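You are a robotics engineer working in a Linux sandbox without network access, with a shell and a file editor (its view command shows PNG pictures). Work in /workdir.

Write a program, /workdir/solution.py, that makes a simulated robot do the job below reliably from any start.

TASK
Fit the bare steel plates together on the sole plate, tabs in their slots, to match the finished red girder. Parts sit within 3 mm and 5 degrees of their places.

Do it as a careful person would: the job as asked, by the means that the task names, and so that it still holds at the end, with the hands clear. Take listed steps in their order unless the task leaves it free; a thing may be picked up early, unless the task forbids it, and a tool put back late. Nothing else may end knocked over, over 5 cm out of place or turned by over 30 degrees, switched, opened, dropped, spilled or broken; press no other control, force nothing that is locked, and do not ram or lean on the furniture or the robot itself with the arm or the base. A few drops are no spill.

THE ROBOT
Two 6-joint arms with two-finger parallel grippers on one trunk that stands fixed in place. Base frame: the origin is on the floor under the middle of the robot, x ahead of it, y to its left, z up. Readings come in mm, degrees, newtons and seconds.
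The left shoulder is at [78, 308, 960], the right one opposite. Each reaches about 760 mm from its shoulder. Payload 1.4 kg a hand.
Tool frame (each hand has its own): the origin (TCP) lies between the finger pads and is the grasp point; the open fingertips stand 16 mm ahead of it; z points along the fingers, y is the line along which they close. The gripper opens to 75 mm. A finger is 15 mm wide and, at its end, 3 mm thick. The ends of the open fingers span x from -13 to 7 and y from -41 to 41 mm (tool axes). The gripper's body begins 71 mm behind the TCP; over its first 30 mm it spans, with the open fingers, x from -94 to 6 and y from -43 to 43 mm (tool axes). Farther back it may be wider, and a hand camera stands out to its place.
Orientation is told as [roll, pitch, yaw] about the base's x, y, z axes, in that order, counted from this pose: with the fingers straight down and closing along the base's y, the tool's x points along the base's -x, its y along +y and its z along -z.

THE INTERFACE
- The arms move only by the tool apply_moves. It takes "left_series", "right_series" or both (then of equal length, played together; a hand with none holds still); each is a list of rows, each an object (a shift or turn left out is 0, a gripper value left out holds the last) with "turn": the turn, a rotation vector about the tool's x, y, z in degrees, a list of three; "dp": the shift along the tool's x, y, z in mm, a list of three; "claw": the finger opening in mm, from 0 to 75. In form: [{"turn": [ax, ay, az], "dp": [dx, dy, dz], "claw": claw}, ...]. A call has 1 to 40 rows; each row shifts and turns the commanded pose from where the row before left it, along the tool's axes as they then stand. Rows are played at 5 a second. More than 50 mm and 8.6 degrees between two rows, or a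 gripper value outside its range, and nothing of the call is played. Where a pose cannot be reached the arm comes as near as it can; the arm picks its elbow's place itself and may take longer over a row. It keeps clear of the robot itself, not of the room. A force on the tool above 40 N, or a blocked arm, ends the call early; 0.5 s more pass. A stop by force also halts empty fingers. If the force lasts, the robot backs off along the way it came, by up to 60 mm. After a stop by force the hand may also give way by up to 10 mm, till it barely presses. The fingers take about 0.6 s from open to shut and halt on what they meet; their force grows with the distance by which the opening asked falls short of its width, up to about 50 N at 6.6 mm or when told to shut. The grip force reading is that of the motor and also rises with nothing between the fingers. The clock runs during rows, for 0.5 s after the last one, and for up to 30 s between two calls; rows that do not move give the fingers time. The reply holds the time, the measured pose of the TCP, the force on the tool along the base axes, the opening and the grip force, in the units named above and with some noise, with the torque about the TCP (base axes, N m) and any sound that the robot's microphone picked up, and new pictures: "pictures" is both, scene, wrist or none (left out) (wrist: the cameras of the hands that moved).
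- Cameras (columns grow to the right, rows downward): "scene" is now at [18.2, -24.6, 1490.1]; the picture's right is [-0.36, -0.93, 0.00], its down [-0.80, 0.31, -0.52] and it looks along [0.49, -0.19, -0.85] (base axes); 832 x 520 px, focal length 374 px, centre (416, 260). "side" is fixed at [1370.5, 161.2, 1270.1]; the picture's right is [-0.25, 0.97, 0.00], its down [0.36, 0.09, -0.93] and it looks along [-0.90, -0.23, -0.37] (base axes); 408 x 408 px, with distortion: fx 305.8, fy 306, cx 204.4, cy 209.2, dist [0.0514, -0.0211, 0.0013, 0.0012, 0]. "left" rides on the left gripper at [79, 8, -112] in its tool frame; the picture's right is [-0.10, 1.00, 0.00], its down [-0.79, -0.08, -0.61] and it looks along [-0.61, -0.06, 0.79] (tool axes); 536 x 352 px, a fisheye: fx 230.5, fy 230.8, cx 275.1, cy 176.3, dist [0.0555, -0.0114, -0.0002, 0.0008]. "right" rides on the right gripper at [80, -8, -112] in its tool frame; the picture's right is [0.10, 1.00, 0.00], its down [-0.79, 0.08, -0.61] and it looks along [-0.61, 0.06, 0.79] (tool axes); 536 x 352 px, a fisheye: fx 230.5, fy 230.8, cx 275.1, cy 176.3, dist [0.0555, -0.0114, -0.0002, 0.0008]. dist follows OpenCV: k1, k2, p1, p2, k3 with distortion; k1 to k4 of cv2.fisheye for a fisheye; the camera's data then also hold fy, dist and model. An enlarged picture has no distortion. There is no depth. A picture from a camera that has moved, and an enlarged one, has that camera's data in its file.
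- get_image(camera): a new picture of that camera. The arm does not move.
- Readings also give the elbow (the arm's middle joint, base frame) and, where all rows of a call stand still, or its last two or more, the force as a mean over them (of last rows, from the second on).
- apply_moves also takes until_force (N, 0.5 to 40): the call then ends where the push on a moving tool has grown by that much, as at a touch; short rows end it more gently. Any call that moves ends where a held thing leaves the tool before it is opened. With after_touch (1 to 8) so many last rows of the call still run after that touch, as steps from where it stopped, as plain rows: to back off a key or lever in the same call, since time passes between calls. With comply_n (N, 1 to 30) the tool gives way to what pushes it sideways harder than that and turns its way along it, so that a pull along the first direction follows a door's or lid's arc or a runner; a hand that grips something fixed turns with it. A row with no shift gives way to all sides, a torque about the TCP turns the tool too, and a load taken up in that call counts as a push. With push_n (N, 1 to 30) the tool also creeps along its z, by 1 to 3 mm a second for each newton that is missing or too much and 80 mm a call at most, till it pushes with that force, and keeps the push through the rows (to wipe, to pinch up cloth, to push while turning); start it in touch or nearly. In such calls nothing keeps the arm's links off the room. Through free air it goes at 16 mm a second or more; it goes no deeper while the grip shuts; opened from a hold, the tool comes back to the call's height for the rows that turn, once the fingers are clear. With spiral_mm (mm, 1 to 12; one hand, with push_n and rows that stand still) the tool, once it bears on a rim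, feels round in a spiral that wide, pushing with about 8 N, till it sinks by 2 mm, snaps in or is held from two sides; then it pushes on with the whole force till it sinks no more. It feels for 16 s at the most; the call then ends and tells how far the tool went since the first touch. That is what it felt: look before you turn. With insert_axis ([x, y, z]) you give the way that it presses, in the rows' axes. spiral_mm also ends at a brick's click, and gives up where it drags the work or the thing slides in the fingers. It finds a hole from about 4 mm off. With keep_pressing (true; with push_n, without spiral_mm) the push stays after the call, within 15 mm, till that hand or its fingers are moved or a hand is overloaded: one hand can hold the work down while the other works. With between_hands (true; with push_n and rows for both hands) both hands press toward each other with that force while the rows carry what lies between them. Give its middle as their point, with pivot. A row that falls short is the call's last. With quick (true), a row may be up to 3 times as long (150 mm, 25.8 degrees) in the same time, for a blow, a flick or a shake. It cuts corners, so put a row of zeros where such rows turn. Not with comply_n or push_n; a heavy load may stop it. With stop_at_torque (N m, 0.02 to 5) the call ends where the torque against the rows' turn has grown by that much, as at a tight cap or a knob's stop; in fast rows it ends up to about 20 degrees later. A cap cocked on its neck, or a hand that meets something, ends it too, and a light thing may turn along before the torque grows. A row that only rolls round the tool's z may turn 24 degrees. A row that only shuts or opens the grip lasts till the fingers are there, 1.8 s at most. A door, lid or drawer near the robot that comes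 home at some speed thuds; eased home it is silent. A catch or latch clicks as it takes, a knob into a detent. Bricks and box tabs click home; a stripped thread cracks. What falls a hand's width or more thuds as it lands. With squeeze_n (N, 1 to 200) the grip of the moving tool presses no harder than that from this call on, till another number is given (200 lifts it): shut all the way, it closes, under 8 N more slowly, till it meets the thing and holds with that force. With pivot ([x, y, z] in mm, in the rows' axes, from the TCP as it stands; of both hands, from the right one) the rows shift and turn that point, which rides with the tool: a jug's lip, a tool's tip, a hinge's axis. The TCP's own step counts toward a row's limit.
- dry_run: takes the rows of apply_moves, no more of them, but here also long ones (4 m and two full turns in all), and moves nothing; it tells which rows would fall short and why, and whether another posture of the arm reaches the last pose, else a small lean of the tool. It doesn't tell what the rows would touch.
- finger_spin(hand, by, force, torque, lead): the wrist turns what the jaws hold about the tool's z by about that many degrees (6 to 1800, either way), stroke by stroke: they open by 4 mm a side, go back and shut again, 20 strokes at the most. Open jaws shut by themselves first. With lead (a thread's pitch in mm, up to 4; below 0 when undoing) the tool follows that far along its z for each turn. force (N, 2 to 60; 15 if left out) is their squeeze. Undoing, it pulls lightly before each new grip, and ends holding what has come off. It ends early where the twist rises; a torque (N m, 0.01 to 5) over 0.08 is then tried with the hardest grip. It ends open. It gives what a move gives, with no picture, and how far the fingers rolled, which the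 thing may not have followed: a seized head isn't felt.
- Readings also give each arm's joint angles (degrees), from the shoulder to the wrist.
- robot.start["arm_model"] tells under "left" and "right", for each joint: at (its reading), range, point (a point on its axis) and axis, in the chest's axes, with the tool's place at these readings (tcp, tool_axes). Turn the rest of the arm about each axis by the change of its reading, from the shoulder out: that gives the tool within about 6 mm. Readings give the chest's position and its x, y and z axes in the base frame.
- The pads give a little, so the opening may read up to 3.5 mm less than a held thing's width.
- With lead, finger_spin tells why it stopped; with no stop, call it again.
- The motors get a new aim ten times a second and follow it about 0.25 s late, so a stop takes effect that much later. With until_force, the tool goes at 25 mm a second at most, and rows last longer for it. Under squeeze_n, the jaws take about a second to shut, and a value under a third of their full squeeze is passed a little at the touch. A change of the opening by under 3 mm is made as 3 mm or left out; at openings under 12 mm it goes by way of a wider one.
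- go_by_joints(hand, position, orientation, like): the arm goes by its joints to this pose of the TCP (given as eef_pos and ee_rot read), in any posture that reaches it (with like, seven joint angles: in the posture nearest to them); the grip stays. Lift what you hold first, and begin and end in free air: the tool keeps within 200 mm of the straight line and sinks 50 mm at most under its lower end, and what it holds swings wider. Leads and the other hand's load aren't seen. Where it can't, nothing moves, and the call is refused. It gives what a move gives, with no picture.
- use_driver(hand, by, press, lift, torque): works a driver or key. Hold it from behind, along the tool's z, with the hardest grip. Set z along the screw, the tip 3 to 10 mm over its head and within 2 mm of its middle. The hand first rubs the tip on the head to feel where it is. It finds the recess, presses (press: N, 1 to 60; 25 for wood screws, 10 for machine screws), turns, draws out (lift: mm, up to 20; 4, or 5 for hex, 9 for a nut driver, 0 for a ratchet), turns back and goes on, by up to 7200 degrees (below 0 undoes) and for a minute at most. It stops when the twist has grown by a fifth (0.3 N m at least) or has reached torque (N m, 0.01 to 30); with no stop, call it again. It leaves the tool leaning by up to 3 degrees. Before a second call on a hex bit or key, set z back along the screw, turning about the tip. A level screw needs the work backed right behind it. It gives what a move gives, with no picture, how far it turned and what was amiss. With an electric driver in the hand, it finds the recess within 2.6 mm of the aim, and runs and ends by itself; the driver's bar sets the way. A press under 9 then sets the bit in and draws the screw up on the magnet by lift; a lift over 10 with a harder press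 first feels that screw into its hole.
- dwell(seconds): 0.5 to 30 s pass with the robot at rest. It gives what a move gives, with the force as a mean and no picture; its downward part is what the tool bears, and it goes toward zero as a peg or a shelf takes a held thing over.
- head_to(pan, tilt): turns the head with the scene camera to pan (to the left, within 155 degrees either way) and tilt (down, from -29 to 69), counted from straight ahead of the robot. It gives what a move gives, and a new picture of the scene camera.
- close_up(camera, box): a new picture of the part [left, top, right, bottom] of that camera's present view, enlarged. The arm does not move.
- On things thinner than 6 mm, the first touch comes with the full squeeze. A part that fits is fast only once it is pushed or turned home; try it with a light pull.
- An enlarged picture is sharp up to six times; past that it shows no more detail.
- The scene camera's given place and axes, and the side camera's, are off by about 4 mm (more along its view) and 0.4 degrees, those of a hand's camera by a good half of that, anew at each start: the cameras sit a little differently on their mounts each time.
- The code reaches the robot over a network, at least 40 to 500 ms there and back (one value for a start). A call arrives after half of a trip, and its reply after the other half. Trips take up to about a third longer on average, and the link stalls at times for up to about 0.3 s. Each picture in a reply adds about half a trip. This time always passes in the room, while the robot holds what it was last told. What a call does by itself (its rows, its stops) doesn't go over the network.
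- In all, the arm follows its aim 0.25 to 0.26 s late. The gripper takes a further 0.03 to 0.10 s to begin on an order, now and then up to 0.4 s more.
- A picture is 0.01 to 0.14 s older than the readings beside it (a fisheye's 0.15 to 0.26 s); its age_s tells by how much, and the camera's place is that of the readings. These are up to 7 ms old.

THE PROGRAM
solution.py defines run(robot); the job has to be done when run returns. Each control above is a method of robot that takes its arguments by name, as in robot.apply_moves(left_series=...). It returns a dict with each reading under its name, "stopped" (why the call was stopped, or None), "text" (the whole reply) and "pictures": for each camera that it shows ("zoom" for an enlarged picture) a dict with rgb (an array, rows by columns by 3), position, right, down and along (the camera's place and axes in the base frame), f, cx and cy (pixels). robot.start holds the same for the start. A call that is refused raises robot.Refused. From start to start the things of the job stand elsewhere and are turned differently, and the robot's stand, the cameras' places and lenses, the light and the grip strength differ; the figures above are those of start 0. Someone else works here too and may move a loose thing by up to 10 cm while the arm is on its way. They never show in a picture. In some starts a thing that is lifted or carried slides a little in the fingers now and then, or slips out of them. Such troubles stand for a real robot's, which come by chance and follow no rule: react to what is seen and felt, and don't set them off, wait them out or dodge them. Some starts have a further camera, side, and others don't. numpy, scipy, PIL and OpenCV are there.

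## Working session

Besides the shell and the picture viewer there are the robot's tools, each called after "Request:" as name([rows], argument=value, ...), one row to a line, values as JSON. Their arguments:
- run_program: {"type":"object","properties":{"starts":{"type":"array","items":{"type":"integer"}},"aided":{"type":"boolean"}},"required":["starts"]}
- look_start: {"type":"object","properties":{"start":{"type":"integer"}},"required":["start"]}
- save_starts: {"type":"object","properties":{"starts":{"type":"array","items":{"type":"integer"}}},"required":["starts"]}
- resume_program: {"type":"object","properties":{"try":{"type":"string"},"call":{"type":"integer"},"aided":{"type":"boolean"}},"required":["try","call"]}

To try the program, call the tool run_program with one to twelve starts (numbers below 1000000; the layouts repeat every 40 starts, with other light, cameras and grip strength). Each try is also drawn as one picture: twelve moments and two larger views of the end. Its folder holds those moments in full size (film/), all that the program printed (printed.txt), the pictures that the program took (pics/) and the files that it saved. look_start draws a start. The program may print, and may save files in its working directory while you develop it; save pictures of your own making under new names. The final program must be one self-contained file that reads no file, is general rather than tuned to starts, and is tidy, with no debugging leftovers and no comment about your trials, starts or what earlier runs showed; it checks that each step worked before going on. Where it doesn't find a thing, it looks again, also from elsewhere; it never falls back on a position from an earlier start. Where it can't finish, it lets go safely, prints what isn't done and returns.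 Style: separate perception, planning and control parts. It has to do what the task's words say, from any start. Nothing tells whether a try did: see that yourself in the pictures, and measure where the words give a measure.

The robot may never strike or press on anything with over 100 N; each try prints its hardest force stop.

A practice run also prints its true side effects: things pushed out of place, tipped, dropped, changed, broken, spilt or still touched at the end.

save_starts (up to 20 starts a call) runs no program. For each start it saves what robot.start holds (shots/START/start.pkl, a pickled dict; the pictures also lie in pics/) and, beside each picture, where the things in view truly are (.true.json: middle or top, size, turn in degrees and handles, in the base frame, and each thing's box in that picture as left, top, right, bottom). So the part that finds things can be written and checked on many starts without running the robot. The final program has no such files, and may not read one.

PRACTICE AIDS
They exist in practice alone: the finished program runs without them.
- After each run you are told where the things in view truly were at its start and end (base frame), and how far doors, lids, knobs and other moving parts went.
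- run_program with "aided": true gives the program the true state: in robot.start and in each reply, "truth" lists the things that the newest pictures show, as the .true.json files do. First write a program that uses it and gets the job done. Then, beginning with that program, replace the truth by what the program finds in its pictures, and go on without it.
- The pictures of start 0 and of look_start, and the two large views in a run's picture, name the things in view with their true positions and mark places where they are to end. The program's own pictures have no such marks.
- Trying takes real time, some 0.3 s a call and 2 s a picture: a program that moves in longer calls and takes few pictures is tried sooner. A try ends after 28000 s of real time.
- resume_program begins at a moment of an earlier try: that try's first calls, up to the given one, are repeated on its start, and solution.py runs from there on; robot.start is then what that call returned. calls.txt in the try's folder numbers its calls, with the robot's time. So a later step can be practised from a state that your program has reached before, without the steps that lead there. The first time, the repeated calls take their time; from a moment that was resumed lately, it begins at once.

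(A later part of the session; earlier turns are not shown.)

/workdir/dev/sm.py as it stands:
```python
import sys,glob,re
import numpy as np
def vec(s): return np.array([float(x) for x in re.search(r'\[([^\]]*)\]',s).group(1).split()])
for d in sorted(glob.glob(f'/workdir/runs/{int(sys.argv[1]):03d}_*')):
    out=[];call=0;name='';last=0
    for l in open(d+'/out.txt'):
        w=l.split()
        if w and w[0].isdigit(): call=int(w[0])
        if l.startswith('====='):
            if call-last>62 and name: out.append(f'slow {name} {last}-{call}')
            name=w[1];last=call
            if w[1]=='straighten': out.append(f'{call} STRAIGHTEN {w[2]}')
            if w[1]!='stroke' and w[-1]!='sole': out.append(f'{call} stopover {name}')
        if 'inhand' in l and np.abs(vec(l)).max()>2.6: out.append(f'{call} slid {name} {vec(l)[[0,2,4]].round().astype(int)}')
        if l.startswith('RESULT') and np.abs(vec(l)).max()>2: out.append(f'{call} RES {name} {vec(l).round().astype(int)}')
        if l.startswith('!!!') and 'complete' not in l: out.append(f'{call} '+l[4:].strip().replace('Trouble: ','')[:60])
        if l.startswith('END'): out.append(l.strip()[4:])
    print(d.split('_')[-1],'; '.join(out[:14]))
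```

Request:
run_program(starts=[67,68,69,70,71,72,73,74,75,77,78,79])

```text
start 67: the program ran to its end; ended at 900 s after 501 calls; force stops 0; side effects: none; picture: runs/029_start67/film.png
truly, at the start (base frame, mm): sole plate middle [576.0, 35.0, 745.0], turned -104.0 degrees; slotted web middle [600.0, -290.0, 787.0], turned -90.0 degrees; stiffener middle [500.0, 350.0, 780.0], turned 0.0 degrees; stiffener middle [500.0, 300.0, 780.0], turned 0.0 degrees; stiffener middle [500.0, 200.0, 780.0], turned 0.0 degrees; girder end plate middle [500.0, 400.0, 793.0], turned 0.0 degrees; girder end plate middle [500.0, 250.0, 793.0], turned 0.0 degrees; flange plate middle [387.0, 24.0, 765.0], turned -95.0 degrees; purlin cleat middle [450.0, -265.0, 777.0], turned 0.0 degrees; purlin cleat middle [450.0, -315.0, 777.0], turned 0.0 degrees; slotted gusset middle [450.0, -215.0, 771.0], turned 0.0 degrees; slotted gusset middle [450.0, -365.0, 771.0], turned 0.0 degrees
truly, at the end (base frame, mm): sole plate middle [505.0, -38.0, 745.0], turned -89.0 degrees; slotted web middle [504.0, -39.0, 780.0], turned -89.0 degrees; stiffener middle [503.0, 21.0, 782.0], turned 1.0 degrees; stiffener middle [504.0, -39.0, 782.0], turned 1.0 degrees; stiffener middle [505.0, -99.0, 782.0], turned 1.0 degrees; girder end plate middle [502.0, 76.0, 786.0], turned 2.0 degrees; girder end plate middle [506.0, -152.0, 786.0], turned 1.0 degrees; flange plate middle [504.0, -39.0, 817.0], turned -89.0 degrees; purlin cleat middle [505.0, -120.0, 843.0], turned 1.0 degrees; purlin cleat middle [503.0, 41.0, 843.0], turned 1.0 degrees; slotted gusset middle [503.0, 21.0, 843.0], turned 91.0 degrees; slotted gusset middle [504.0, -100.0, 843.0],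 turned -89.0 degrees
The girder is complete.

start 68: the program ran to its end; ended at 909 s after 452 calls; force stops 0; side effects: none; picture: runs/029_start68/film.png
truly, at the start (base frame, mm): sole plate middle [582.0, -108.0, 745.0], turned -116.0 degrees; slotted web middle [600.0, -390.0, 787.0], turned -90.0 degrees; stiffener middle [500.0, 250.0, 780.0], turned 0.0 degrees; stiffener middle [500.0, 200.0, 780.0], turned 0.0 degrees; stiffener middle [500.0, 100.0, 780.0], turned 0.0 degrees; girder end plate middle [500.0, 300.0, 793.0], turned 0.0 degrees; girder end plate middle [500.0, 150.0, 793.0], turned 0.0 degrees; flange plate middle [386.0, -75.0, 765.0], turned -96.0 degrees; purlin cleat middle [450.0, -365.0, 777.0], turned 0.0 degrees; purlin cleat middle [450.0, -415.0, 777.0], turned 0.0 degrees; slotted gusset middle [450.0, -315.0, 771.0], turned 0.0 degrees; slotted gusset middle [450.0, -465.0, 771.0], turned 0.0 degrees
truly, at the end (base frame, mm): sole plate middle [565.0, -121.0, 745.0], turned -103.0 degrees; slotted web middle [565.0, -122.0, 780.0], turned -103.0 degrees; stiffener middle [565.0, -122.0, 782.0], turned -13.0 degrees; stiffener middle [579.0, -63.0, 782.0], turned -13.0 degrees; stiffener middle [551.0, -180.0, 782.0], turned -13.0 degrees; girder end plate middle [591.0, -10.0, 786.0], turned -13.0 degrees; girder end plate middle [539.0, -232.0, 786.0], turned -13.0 degrees; flange plate middle [564.0, -122.0, 817.0], turned -103.0 degrees; purlin cleat middle [583.0, -44.0, 843.0], turned -13.0 degrees; purlin cleat middle [546.0, -200.0, 843.0], turned -13.0 degrees; slotted gusset middle [578.0, -63.0, 843.0], turned 77.0 degrees; slotted gusset middle [550.0, -180.0, 843.0], turned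 -103.0 degrees
The girder is complete.

start 69: the program ran to its end; ended at 1040 s after 502 calls; force stops 0; side effects: none; picture: runs/029_start69/film.png
truly, at the start (base frame, mm): sole plate middle [530.0, -90.0, 745.0], turned -66.0 degrees; slotted web middle [550.0, -390.0, 787.0], turned -90.0 degrees; stiffener middle [450.0, 250.0, 780.0], turned 0.0 degrees; stiffener middle [450.0, 200.0, 780.0], turned 0.0 degrees; stiffener middle [450.0, 100.0, 780.0], turned 0.0 degrees; girder end plate middle [450.0, 300.0, 793.0], turned 0.0 degrees; girder end plate middle [450.0, 150.0, 793.0], turned 0.0 degrees; flange plate middle [336.0, -80.0, 765.0], turned -88.0 degrees; purlin cleat middle [400.0, -365.0, 777.0], turned 0.0 degrees; purlin cleat middle [400.0, -415.0, 777.0], turned 0.0 degrees; slotted gusset middle [400.0, -315.0, 771.0], turned 0.0 degrees; slotted gusset middle [400.0, -465.0, 771.0], turned 0.0 degrees
truly, at the end (base frame, mm): sole plate middle [510.0, -86.0, 745.0], turned -78.0 degrees; slotted web middle [510.0, -86.0, 780.0], turned 102.0 degrees; stiffener middle [497.0, -27.0, 782.0], turned 12.0 degrees; stiffener middle [510.0, -86.0, 782.0], turned 12.0 degrees; stiffener middle [523.0, -144.0, 782.0], turned 12.0 degrees; girder end plate middle [486.0, 26.0, 786.0], turned 12.0 degrees; girder end plate middle [534.0, -197.0, 786.0], turned 12.0 degrees; flange plate middle [510.0, -86.0, 817.0], turned 102.0 degrees; purlin cleat middle [527.0, -165.0, 843.0], turned 12.0 degrees; purlin cleat middle [493.0, -9.0, 843.0], turned 12.0 degrees; slotted gusset middle [496.0, -28.0, 843.0], turned 102.0 degrees; slotted gusset middle [522.0, -146.0, 843.0], turned -77.0 degrees
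Trouble: the stiffener slid in the fingers.
The girder is complete.

start 70: the program ran to its end; ended at 1009 s after 483 calls; force stops 0; side effects: none; picture: runs/029_start70/film.png
truly, at the start (base frame, mm): sole plate middle [628.0, -42.0, 745.0], turned 108.0 degrees; slotted web middle [650.0, -340.0, 787.0], turned -90.0 degrees; stiffener middle [550.0, 300.0, 780.0], turned 0.0 degrees; stiffener middle [550.0, 250.0, 780.0], turned 0.0 degrees; stiffener middle [550.0, 150.0, 780.0], turned 0.0 degrees; girder end plate middle [550.0, 350.0, 793.0], turned 0.0 degrees; girder end plate middle [550.0, 200.0, 793.0], turned 0.0 degrees; flange plate middle [439.0, -34.0, 765.0], turned -90.0 degrees; purlin cleat middle [500.0, -315.0, 777.0], turned 0.0 degrees; purlin cleat middle [500.0, -365.0, 777.0], turned 0.0 degrees; slotted gusset middle [500.0, -265.0, 771.0], turned 0.0 degrees; slotted gusset middle [500.0, -415.0, 771.0], turned 0.0 degrees
truly, at the end (base frame, mm): sole plate middle [559.0, -86.0, 745.0], turned 71.0 degrees; slotted web middle [558.0, -86.0, 780.0], turned -109.0 degrees; stiffener middle [538.0, -143.0, 782.0], turned -19.0 degrees; stiffener middle [558.0, -86.0, 782.0], turned -19.0 degrees; stiffener middle [578.0, -29.0, 782.0], turned -19.0 degrees; girder end plate middle [596.0, 22.0, 786.0], turned -19.0 degrees; girder end plate middle [521.0, -194.0, 786.0], turned -19.0 degrees; flange plate middle [558.0, -86.0, 817.0], turned -109.0 degrees; purlin cleat middle [532.0, -162.0, 843.0], turned -19.0 degrees; purlin cleat middle [584.0, -10.0, 843.0], turned -19.0 degrees; slotted gusset middle [538.0, -144.0, 843.0], turned -110.0 degrees; slotted gusset middle [578.0, -28.0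, 843.0], turned 71.0 degrees
The girder is complete.

start 71: the program ran to its end; ended at 891 s after 471 calls; force stops 0; side effects: none; picture: runs/029_start71/film.png
truly, at the start (base frame, mm): sole plate middle [489.0, 8.0, 745.0], turned 61.0 degrees; slotted web middle [500.0, -290.0, 787.0], turned -90.0 degrees; stiffener middle [400.0, 350.0, 780.0], turned 0.0 degrees; stiffener middle [400.0, 300.0, 780.0], turned 0.0 degrees; stiffener middle [400.0, 200.0, 780.0], turned 0.0 degrees; girder end plate middle [400.0, 400.0, 793.0], turned 0.0 degrees; girder end plate middle [400.0, 250.0, 793.0], turned 0.0 degrees; flange plate middle [285.0, 20.0, 765.0], turned -90.0 degrees; purlin cleat middle [350.0, -265.0, 777.0], turned 0.0 degrees; purlin cleat middle [350.0, -315.0, 777.0], turned 0.0 degrees; slotted gusset middle [350.0, -215.0, 771.0], turned 0.0 degrees; slotted gusset middle [350.0, -365.0, 771.0], turned 0.0 degrees; finished girder middle [700.0, 0.0, 806.0], turned -102.0 degrees
truly, at the end (base frame, mm): sole plate middle [439.0, -10.0, 745.0], turned 94.0 degrees; slotted web middle [439.0, -10.0, 780.0], turned 94.0 degrees; stiffener middle [438.0, -10.0, 782.0], turned 5.0 degrees; stiffener middle [443.0, -70.0, 782.0], turned 4.0 degrees; stiffener middle [434.0, 50.0, 782.0], turned 5.0 degrees; girder end plate middle [448.0, -123.0, 786.0], turned 5.0 degrees; girder end plate middle [431.0, 104.0, 786.0], turned 5.0 degrees; flange plate middle [438.0, -10.0, 817.0], turned -85.0 degrees; purlin cleat middle [432.0, 69.0, 843.0], turned 5.0 degrees; purlin cleat middle [444.0, -89.0, 843.0], turned 5.0 degrees; slotted gusset middle [433.0, 50.0, 843.0], turned 94.0 degrees; slotted gusset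 middle [442.0, -70.0, 843.0], turned -85.0 degrees
Trouble: stopped in row 5 (left hand): the held thing left the tool; the commanded pose is now the measured one.
The girder is complete.

start 72: the program ran to its end; ended at 1036 s after 481 calls; force stops 0; side effects: none; picture: runs/029_start72/film.png
truly, at the start (base frame, mm): sole plate middle [610.0, -98.0, 745.0], turned -101.0 degrees; slotted web middle [650.0, -390.0, 787.0], turned -90.0 degrees; stiffener middle [550.0, 250.0, 780.0], turned 0.0 degrees; stiffener middle [550.0, 200.0, 780.0], turned 0.0 degrees; stiffener middle [550.0, 100.0, 780.0], turned 0.0 degrees; girder end plate middle [550.0, 300.0, 793.0], turned 0.0 degrees; girder end plate middle [550.0, 150.0, 793.0], turned 0.0 degrees; flange plate middle [440.0, -75.0, 765.0], turned -89.0 degrees; purlin cleat middle [500.0, -365.0, 777.0], turned 0.0 degrees; purlin cleat middle [500.0, -415.0, 777.0], turned 0.0 degrees; slotted gusset middle [500.0, -315.0, 771.0], turned 0.0 degrees; slotted gusset middle [500.0, -465.0, 771.0], turned 0.0 degrees
truly, at the end (base frame, mm): sole plate middle [587.0, -120.0, 745.0], turned -107.0 degrees; slotted web middle [586.0, -120.0, 780.0], turned -107.0 degrees; stiffener middle [586.0, -120.0, 782.0], turned -17.0 degrees; stiffener middle [603.0, -62.0, 782.0], turned -17.0 degrees; stiffener middle [568.0, -177.0, 782.0], turned -17.0 degrees; girder end plate middle [620.0, -12.0, 786.0], turned -17.0 degrees; girder end plate middle [553.0, -229.0, 786.0], turned -17.0 degrees; flange plate middle [586.0, -120.0, 817.0], turned -107.0 degrees; purlin cleat middle [609.0, -44.0, 843.0], turned -17.0 degrees; purlin cleat middle [562.0, -197.0, 843.0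], turned -17.0 degrees; slotted gusset middle [567.0, -178.0, 843.0], turned -107.0 degrees; slotted gusset middle [604.0, -63.0, 843.0], turned 73.0 degrees
Trouble: stopped in row 10 (right hand): the held thing left the tool; the commanded pose is now the measured one.
The girder is complete.

start 73: the program ran to its end; ended at 835 s after 440 calls; force stops 0; side effects: none; picture: runs/029_start73/film.png
truly, at the start (base frame, mm): sole plate middle [555.0, 0.0, 745.0], turned 108.0 degrees; slotted web middle [600.0, -290.0, 787.0], turned -90.0 degrees; stiffener middle [500.0, 350.0, 780.0], turned 0.0 degrees; stiffener middle [500.0, 300.0, 780.0], turned 0.0 degrees; stiffener middle [500.0, 200.0, 780.0], turned 0.0 degrees; girder end plate middle [500.0, 400.0, 793.0], turned 0.0 degrees; girder end plate middle [500.0, 250.0, 793.0], turned 0.0 degrees; flange plate middle [385.0, 20.0, 765.0], turned -90.0 degrees; purlin cleat middle [450.0, -265.0, 777.0], turned 0.0 degrees; purlin cleat middle [450.0, -315.0, 777.0], turned 0.0 degrees; slotted gusset middle [450.0, -215.0, 771.0], turned 0.0 degrees; slotted gusset middle [450.0, -365.0, 771.0], turned 0.0 degrees
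truly, at the end (base frame, mm): sole plate middle [525.0, -13.0, 745.0], turned 90.0 degrees; slotted web middle [525.0, -13.0, 780.0], turned -90.0 degrees; stiffener middle [525.0, 47.0, 782.0], turned 0.0 degrees; stiffener middle [525.0, -13.0, 782.0], turned 0.0 degrees; stiffener middle [524.0, -73.0, 782.0], turned -1.0 degrees; girder end plate middle [526.0, 101.0, 786.0], turned 0.0 degrees; girder end plate middle [525.0, -127.0, 786.0], turned 0.0 degrees; flange plate middle [524.0, -13.0, 817.0], turned -90.0 degrees; purlin cleat middle [525.0, 67.0, 843.0], turned 0.0 degrees; purlin cleat middle [523.0, -93.0, 843.0], turned 0.0 degrees; slotted gusset middle [525.0, 47.0, 843.0], turned 89.0 degrees; slotted gusset middle [524.0, -73.0, 843.0], turned -90.0 degrees
The girder is complete.

start 74: the program ran to its end; ended at 824 s after 436 calls; force stops 0; side effects: none; picture: runs/029_start74/film.png
truly, at the start (base frame, mm): sole plate middle [540.0, -121.0, 745.0], turned 108.0 degrees; slotted web middle [600.0, -390.0, 787.0], turned -90.0 degrees; stiffener middle [500.0, 250.0, 780.0], turned 0.0 degrees; stiffener middle [500.0, 200.0, 780.0], turned 0.0 degrees; stiffener middle [500.0, 100.0, 780.0], turned 0.0 degrees; girder end plate middle [500.0, 300.0, 793.0], turned 0.0 degrees; girder end plate middle [500.0, 150.0, 793.0], turned 0.0 degrees; flange plate middle [385.0, -80.0, 765.0], turned -90.0 degrees; purlin cleat middle [450.0, -365.0, 777.0], turned 0.0 degrees; purlin cleat middle [450.0, -415.0, 777.0], turned 0.0 degrees; slotted gusset middle [450.0, -315.0, 771.0], turned 0.0 degrees; slotted gusset middle [450.0, -465.0, 771.0], turned 0.0 degrees
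truly, at the end (base frame, mm): sole plate middle [518.0, -96.0, 745.0], turned 101.0 degrees; slotted web middle [518.0, -96.0, 780.0], turned -79.0 degrees; stiffener middle [518.0, -95.0, 782.0], turned 11.0 degrees; stiffener middle [506.0, -37.0, 782.0], turned 11.0 degrees; stiffener middle [529.0, -155.0, 782.0], turned 11.0 degrees; girder end plate middle [496.0, 16.0, 786.0], turned 11.0 degrees; girder end plate middle [540.0, -208.0, 786.0], turned 11.0 degrees; flange plate middle [518.0, -96.0, 817.0], turned 101.0 degrees; purlin cleat middle [503.0, -18.0, 843.0], turned 11.0 degrees; purlin cleat middle [533.0, -174.0, 843.0], turned 11.0 degrees; slotted gusset middle [506.0, -37.0, 843.0], turned 101.0 degrees; slotted gusset middle [529.0, -155.0, 843.0], turned -79.0 degrees
The girder is complete.

start 75: the program ran to its end; ended at 790 s after 417 calls; force stops 0; side effects: none; picture: runs/029_start75/film.png
truly, at the start (base frame, mm): sole plate middle [519.0, -89.0, 745.0], turned -89.0 degrees; slotted web middle [500.0, -390.0, 787.0], turned -90.0 degrees; stiffener middle [400.0, 250.0, 780.0], turned 0.0 degrees; stiffener middle [400.0, 200.0, 780.0], turned 0.0 degrees; stiffener middle [400.0, 100.0, 780.0], turned 0.0 degrees; girder end plate middle [400.0, 300.0, 793.0], turned 0.0 degrees; girder end plate middle [400.0, 150.0, 793.0], turned 0.0 degrees; flange plate middle [285.0, -80.0, 765.0], turned -90.0 degrees; purlin cleat middle [350.0, -365.0, 777.0], turned 0.0 degrees; purlin cleat middle [350.0, -415.0, 777.0], turned 0.0 degrees; slotted gusset middle [350.0, -315.0, 771.0], turned 0.0 degrees; slotted gusset middle [350.0, -465.0, 771.0], turned 0.0 degrees; finished girder middle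 [700.0, -100.0, 806.0], turned -102.0 degrees
truly, at the end (base frame, mm): sole plate middle [519.0, -89.0, 745.0], turned -89.0 degrees; slotted web middle [518.0, -90.0, 780.0], turned 91.0 degrees; stiffener middle [517.0, -30.0, 782.0], turned 1.0 degrees; stiffener middle [518.0, -89.0, 782.0], turned 1.0 degrees; stiffener middle [520.0, -150.0, 782.0], turned 1.0 degrees; girder end plate middle [516.0, 25.0, 786.0], turned 1.0 degrees; girder end plate middle [521.0, -203.0, 786.0], turned 1.0 degrees; flange plate middle [518.0, -89.0, 817.0], turned 91.0 degrees; purlin cleat middle [520.0, -169.0, 843.0], turned 1.0 degrees; purlin cleat middle [516.0, -10.0, 843.0], turned 1.0 degrees; slotted gusset middle [519.0, -150.0, 843.0], turned -89.0 degrees; slotted gusset middle [517.0, -29.0, 843.0], turned 91.0 degrees
The girder is complete.

start 77: the program ran to its end; ended at 1048 s after 509 calls; force stops 0; side effects: none; picture: runs/029_start77/film.png
truly, at the start (base frame, mm): sole plate middle [614.0, -8.0, 745.0], turned -153.0 degrees; slotted web middle [650.0, -340.0, 787.0], turned -90.0 degrees; stiffener middle [550.0, 300.0, 780.0], turned 0.0 degrees; stiffener middle [550.0, 250.0, 780.0], turned 0.0 degrees; stiffener middle [550.0, 150.0, 780.0], turned 0.0 degrees; girder end plate middle [550.0, 350.0, 793.0], turned 0.0 degrees; girder end plate middle [550.0, 200.0, 793.0], turned 0.0 degrees; flange plate middle [435.0, -30.0, 765.0], turned -90.0 degrees; purlin cleat middle [500.0, -315.0, 777.0], turned 0.0 degrees; purlin cleat middle [500.0, -365.0, 777.0], turned 0.0 degrees; slotted gusset middle [500.0, -265.0, 771.0], turned 0.0 degrees; slotted gusset middle [500.0, -415.0, 771.0], turned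 0.0 degrees
truly, at the end (base frame, mm): sole plate middle [535.0, -16.0, 745.0], turned -92.0 degrees; slotted web middle [535.0, -15.0, 780.0], turned -92.0 degrees; stiffener middle [535.0, -16.0, 782.0], turned -2.0 degrees; stiffener middle [533.0, -76.0, 782.0], turned -2.0 degrees; stiffener middle [537.0, 44.0, 782.0], turned -2.0 degrees; girder end plate middle [539.0, 98.0, 786.0], turned -2.0 degrees; girder end plate middle [531.0, -130.0, 786.0], turned -2.0 degrees; flange plate middle [535.0, -16.0, 817.0], turned -92.0 degrees; purlin cleat middle [532.0, -95.0, 843.0], turned -2.0 degrees; purlin cleat middle [537.0, 64.0, 843.0], turned -2.0 degrees; slotted gusset middle [532.0, -76.0, 843.0], turned -92.0 degrees; slotted gusset middle [536.0, 45.0, 843.0], turned 88.0 degrees
The girder is complete.

start 78: the program ran to its end; ended at 940 s after 519 calls; force stops 0; side effects: none; picture: runs/029_start78/film.png
truly, at the start (base frame, mm): sole plate middle [596.0, -119.0, 745.0], turned 105.0 degrees; slotted web middle [650.0, -390.0, 787.0], turned -90.0 degrees; stiffener middle [550.0, 250.0, 780.0], turned 0.0 degrees; stiffener middle [550.0, 200.0, 780.0], turned 0.0 degrees; stiffener middle [550.0, 100.0, 780.0], turned 0.0 degrees; girder end plate middle [550.0, 300.0, 793.0], turned 0.0 degrees; girder end plate middle [550.0, 150.0, 793.0], turned 0.0 degrees; flange plate middle [435.0, -80.0, 765.0], turned -90.0 degrees; purlin cleat middle [500.0, -365.0, 777.0], turned 0.0 degrees; purlin cleat middle [500.0, -415.0, 777.0], turned 0.0 degrees; slotted gusset middle [500.0, -315.0, 771.0], turned 0.0 degrees; slotted gusset middle [500.0, -465.0, 771.0], turned 0.0 degrees
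truly, at the end (base frame, mm): sole plate middle [548.0, -105.0, 745.0], turned 77.0 degrees; slotted web middle [547.0, -105.0, 780.0], turned -103.0 degrees; stiffener middle [562.0, -47.0, 782.0], turned -13.0 degrees; stiffener middle [547.0, -105.0, 782.0], turned -13.0 degrees; stiffener middle [533.0, -163.0, 782.0], turned -13.0 degrees; girder end plate middle [574.0, 7.0, 786.0], turned -13.0 degrees; girder end plate middle [521.0, -215.0, 786.0], turned -14.0 degrees; flange plate middle [547.0, -104.0, 817.0], turned -103.0 degrees; purlin cleat middle [565.0, -27.0, 843.0], turned -13.0 degrees; purlin cleat middle [528.0, -182.0, 843.0], turned -13.0 degrees; slotted gusset middle [533.0, -164.0, 843.0], turned -103.0 degrees; slotted gusset middle [560.0, -46.0, 843.0], turned 76.0 degrees
Trouble: the stiffener slid in the fingers.
The girder is complete.

start 79: the program ran to its end; ended at 784 s after 429 calls; force stops 0; side effects: none; picture: runs/029_start79/film.png
truly, at the start (base frame, mm): sole plate middle [411.0, 30.0, 745.0], turned -72.0 degrees; slotted web middle [500.0, -290.0, 787.0], turned -90.0 degrees; stiffener middle [400.0, 350.0, 780.0], turned 0.0 degrees; stiffener middle [400.0, 300.0, 780.0], turned 0.0 degrees; stiffener middle [400.0, 200.0, 780.0], turned 0.0 degrees; girder end plate middle [400.0, 400.0, 793.0], turned 0.0 degrees; girder end plate middle [400.0, 250.0, 793.0], turned 0.0 degrees; flange plate middle [293.0, 19.0, 765.0], turned -91.0 degrees; purlin cleat middle [350.0, -265.0, 777.0], turned 0.0 degrees; purlin cleat middle [350.0, -315.0, 777.0], turned 0.0 degrees; slotted gusset middle [350.0, -215.0, 771.0], turned 0.0 degrees; slotted gusset middle [350.0, -365.0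, 771.0], turned 0.0 degrees; finished girder middle [700.0, 0.0, 806.0], turned -102.0 degrees
truly, at the end (base frame, mm): sole plate middle [411.0, 30.0, 745.0], turned -72.0 degrees; slotted web middle [410.0, 30.0, 780.0], turned 108.0 degrees; stiffener middle [391.0, 87.0, 782.0], turned 19.0 degrees; stiffener middle [429.0, -27.0, 782.0], turned 18.0 degrees; stiffener middle [410.0, 30.0, 782.0], turned 18.0 degrees; girder end plate middle [446.0, -78.0, 786.0], turned 19.0 degrees; girder end plate middle [375.0, 138.0, 786.0], turned 19.0 degrees; flange plate middle [410.0, 30.0, 817.0], turned -72.0 degrees; purlin cleat middle [435.0, -46.0, 843.0], turned 18.0 degrees; purlin cleat middle [385.0, 105.0, 843.0], turned 18.0 degrees; slotted gusset middle [391.0, 87.0, 843.0], turned 108.0 degrees; slotted gusset middle [429.0, -27.0, 843.0], turned -72.0 degrees
The girder is complete.
```

```bash
cd /workdir; cp -r src src_029; ls runs/029_start67 runs/029_start67/film | head -50 | tr '\n' ' '; echo; cat runs/029_start67/printed.txt | cut -c1-200; python3 dev/sm.py 29
```

```text
runs/029_start67: calls.txt ck_107.pkl ck_150.pkl ck_188.pkl ck_231.pkl ck_265.pkl ck_305.pkl ck_338.pkl ck_374.pkl ck_420.pkl ck_456.pkl ck_501.pkl ck_68.pkl film film.png log.pkl out.txt pics printed.txt solution.py  runs/029_start67/film: 00_0s.png 01_38s.png 02_105s.png 03_135s.png 04_172s.png 05_232s.png 06_297s.png 07_418s.png 08_494s.png 09_616s.png 10_860s.png 11_900s.png 
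The girder is complete.
start67 real 2347 cpu 264 MB 281
start68 real 2387 cpu 307 MB 270
start69 61 slid web [0 6 2]; 89 slid stiffener [24 13 14]; 93 slid stiffener [ 11  -4 -11]; 109 the stiffener slid in the fingers.; 136 slid stiffener [0 0 4]; 282 slid end [25  4  9]; 286 slid end [ 6  0 -4]; 395 slid gusset [ 3 -3 -5]; 409 slid gusset [0 6 0]; 441 slid cleat [1 0 4]; real 2463 cpu 282 MB 277
start70 68 slid web [3 4 0]; 177 slid stiffener [1 0 4]; 411 stopover gusset; 452 slid gusset [ 1 -4 -1]; 456 slid gusset [0 4 1]; real 2492 cpu 270 MB 308
start71 131 slid stiffener [-1  1 -4]; 206 stopped in row 5 (left hand): the held thing left the tool; ; real 2248 cpu 253 MB 300
start72 210 stopped in row 10 (right hand): the held thing left the tool; 239 slid flange [1 1 4]; 310 slid end [ 2 -3  3]; 344 slid cleat [2 2 4]; real 2434 cpu 277 MB 275
start73 380 slid cleat [0 0 3]; real 2148 cpu 240 MB 280
start74 93 slid stiffener [1 1 4]; 209 slid flange [ 0  2 -4]; 378 slid cleat [0 1 4]; real 2135 cpu 260 MB 299
start75 real 2078 cpu 265 MB 286
start77 real 2439 cpu 273 MB 315
start78 93 slid stiffener [6 5 2]; 97 slid stiffener [16  8  0]; 171 slid stiffener [24 20  6]; 175 slid stiffener [ 4  0 -2]; 191 the stiffener slid in the fingers.; 218 slid stiffener [0 0 4]; 447 stopover gusset; 493 slid gusset [-1  2 -3]; real 2442 cpu 311 MB 273
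start79 real 2040 cpu 235 MB 286
```

```bash
cd /workdir; ls shots/0/pics; head -c 900 shots/0/pics/*scene.true.json | tr -d ' \n'; echo; for s in 67 78; do grep sits runs/029_start$s/out.txt | tail -11 | sed -E 's/ +/ /g'; echo; done
```

```text
000_left.json
000_left.png
000_left.true.json
000_right.json
000_right.png
000_right.true.json
000_scene.json
000_scene.png
000_scene.true.json
000_side.json
000_side.png
000_side.true.json
{"time_s":0.0,"things":[{"name":"soleplate","centre":[615.0,-201.0,745.0],"size":[260.0,110.0,10.0],"yaw":-180.0,"tilt":0,"foot_top_z":[740.0,750.0],"box":[363,163,438,251]},{"name":"slottedweb","centre":[650.0,-440.0,787.0],"size":[220.0,6.0,78.0],"yaw":-90.0,"tilt":0,"foot_top_z":[748.0,826.0],"box":[439,138,519,177]},{"name":"stiffener","centre":[550.0,200.0,780.0],"size":[100.0,6.0,63.0],"yaw":0.0,"tilt":0,"foot_top_z":[748.0,811.0],"box":[228,246,247,290]},{"name":"stiffener","centre":[550.0,150.0,780.0],"size":[100.0,6.0,63.0],"yaw":0.0,"tilt":0,"foot_top_z":[748.0,811.0],"box":[251,240,269,283]},{"name":"stiffener","centre":[550.0,50.0,780.0],"size":[100.0,6.0,63.0],"yaw":0.0,"tilt":0,"foot_top_z":[748.0,811.0],"box":[297,227,313,269]},{"name":"girderendplate","ce
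 sits stiffener [-60.5 0.5 10. ] 0.4 -90.1
 sits end plate [-113.9 -0. 1. ] 0.3 -90.1
 sits stiffener [-0.5 0.5 10. ] 0.4 -90.2
 sits stiffener [60.3 0.6 10. ] 0.4 -89.5
 sits end plate [114.3 0.4 0.9] 0.4 -89.4
 sits gusset [-61.3 0.6 79.9] 0.6 -179.8
 sits cleat [79.3 0.2 74.7] 0.3 -90.2
 sits cleat [-81.1 0.5 74.6] 0.3 -90.0
 sits gusset [59.6 -0.2 80. ] 1.5 -0.5
 sits web [-0.3 -0.8 0.5] 0.7 0.0
 sits flange plate [-0.6 0.5 74.1] 0.4 0.1

 sits stiffener [-60.6 0.3 10. ] 0.3 -90.2
 sits end plate [-114.3 0.2 1.1] 0.3 -90.5
 sits stiffener [ 0.6 0.3 10.1] 0.5 -89.2
 sits stiffener [59.5 -0.2 10.1] 0.4 -90.1
 sits end plate [114.3 0.2 1. ] 0.3 -89.9
 sits gusset [59.3 0.7 80.1] 0.8 -0.6
 sits cleat [-80.5 0.4 74.7] 0.5 -89.9
 sits cleat [79.8 0.4 74.7] 0.4 -89.9
 sits gusset [-61. 0.5 80.1] 0.7 -179.9
 sits web [-0.3 -0.9 0.6] 0.8 -0.1
 sits flange plate [ 0. 0.5 74.2] 0.2 -0.0
```

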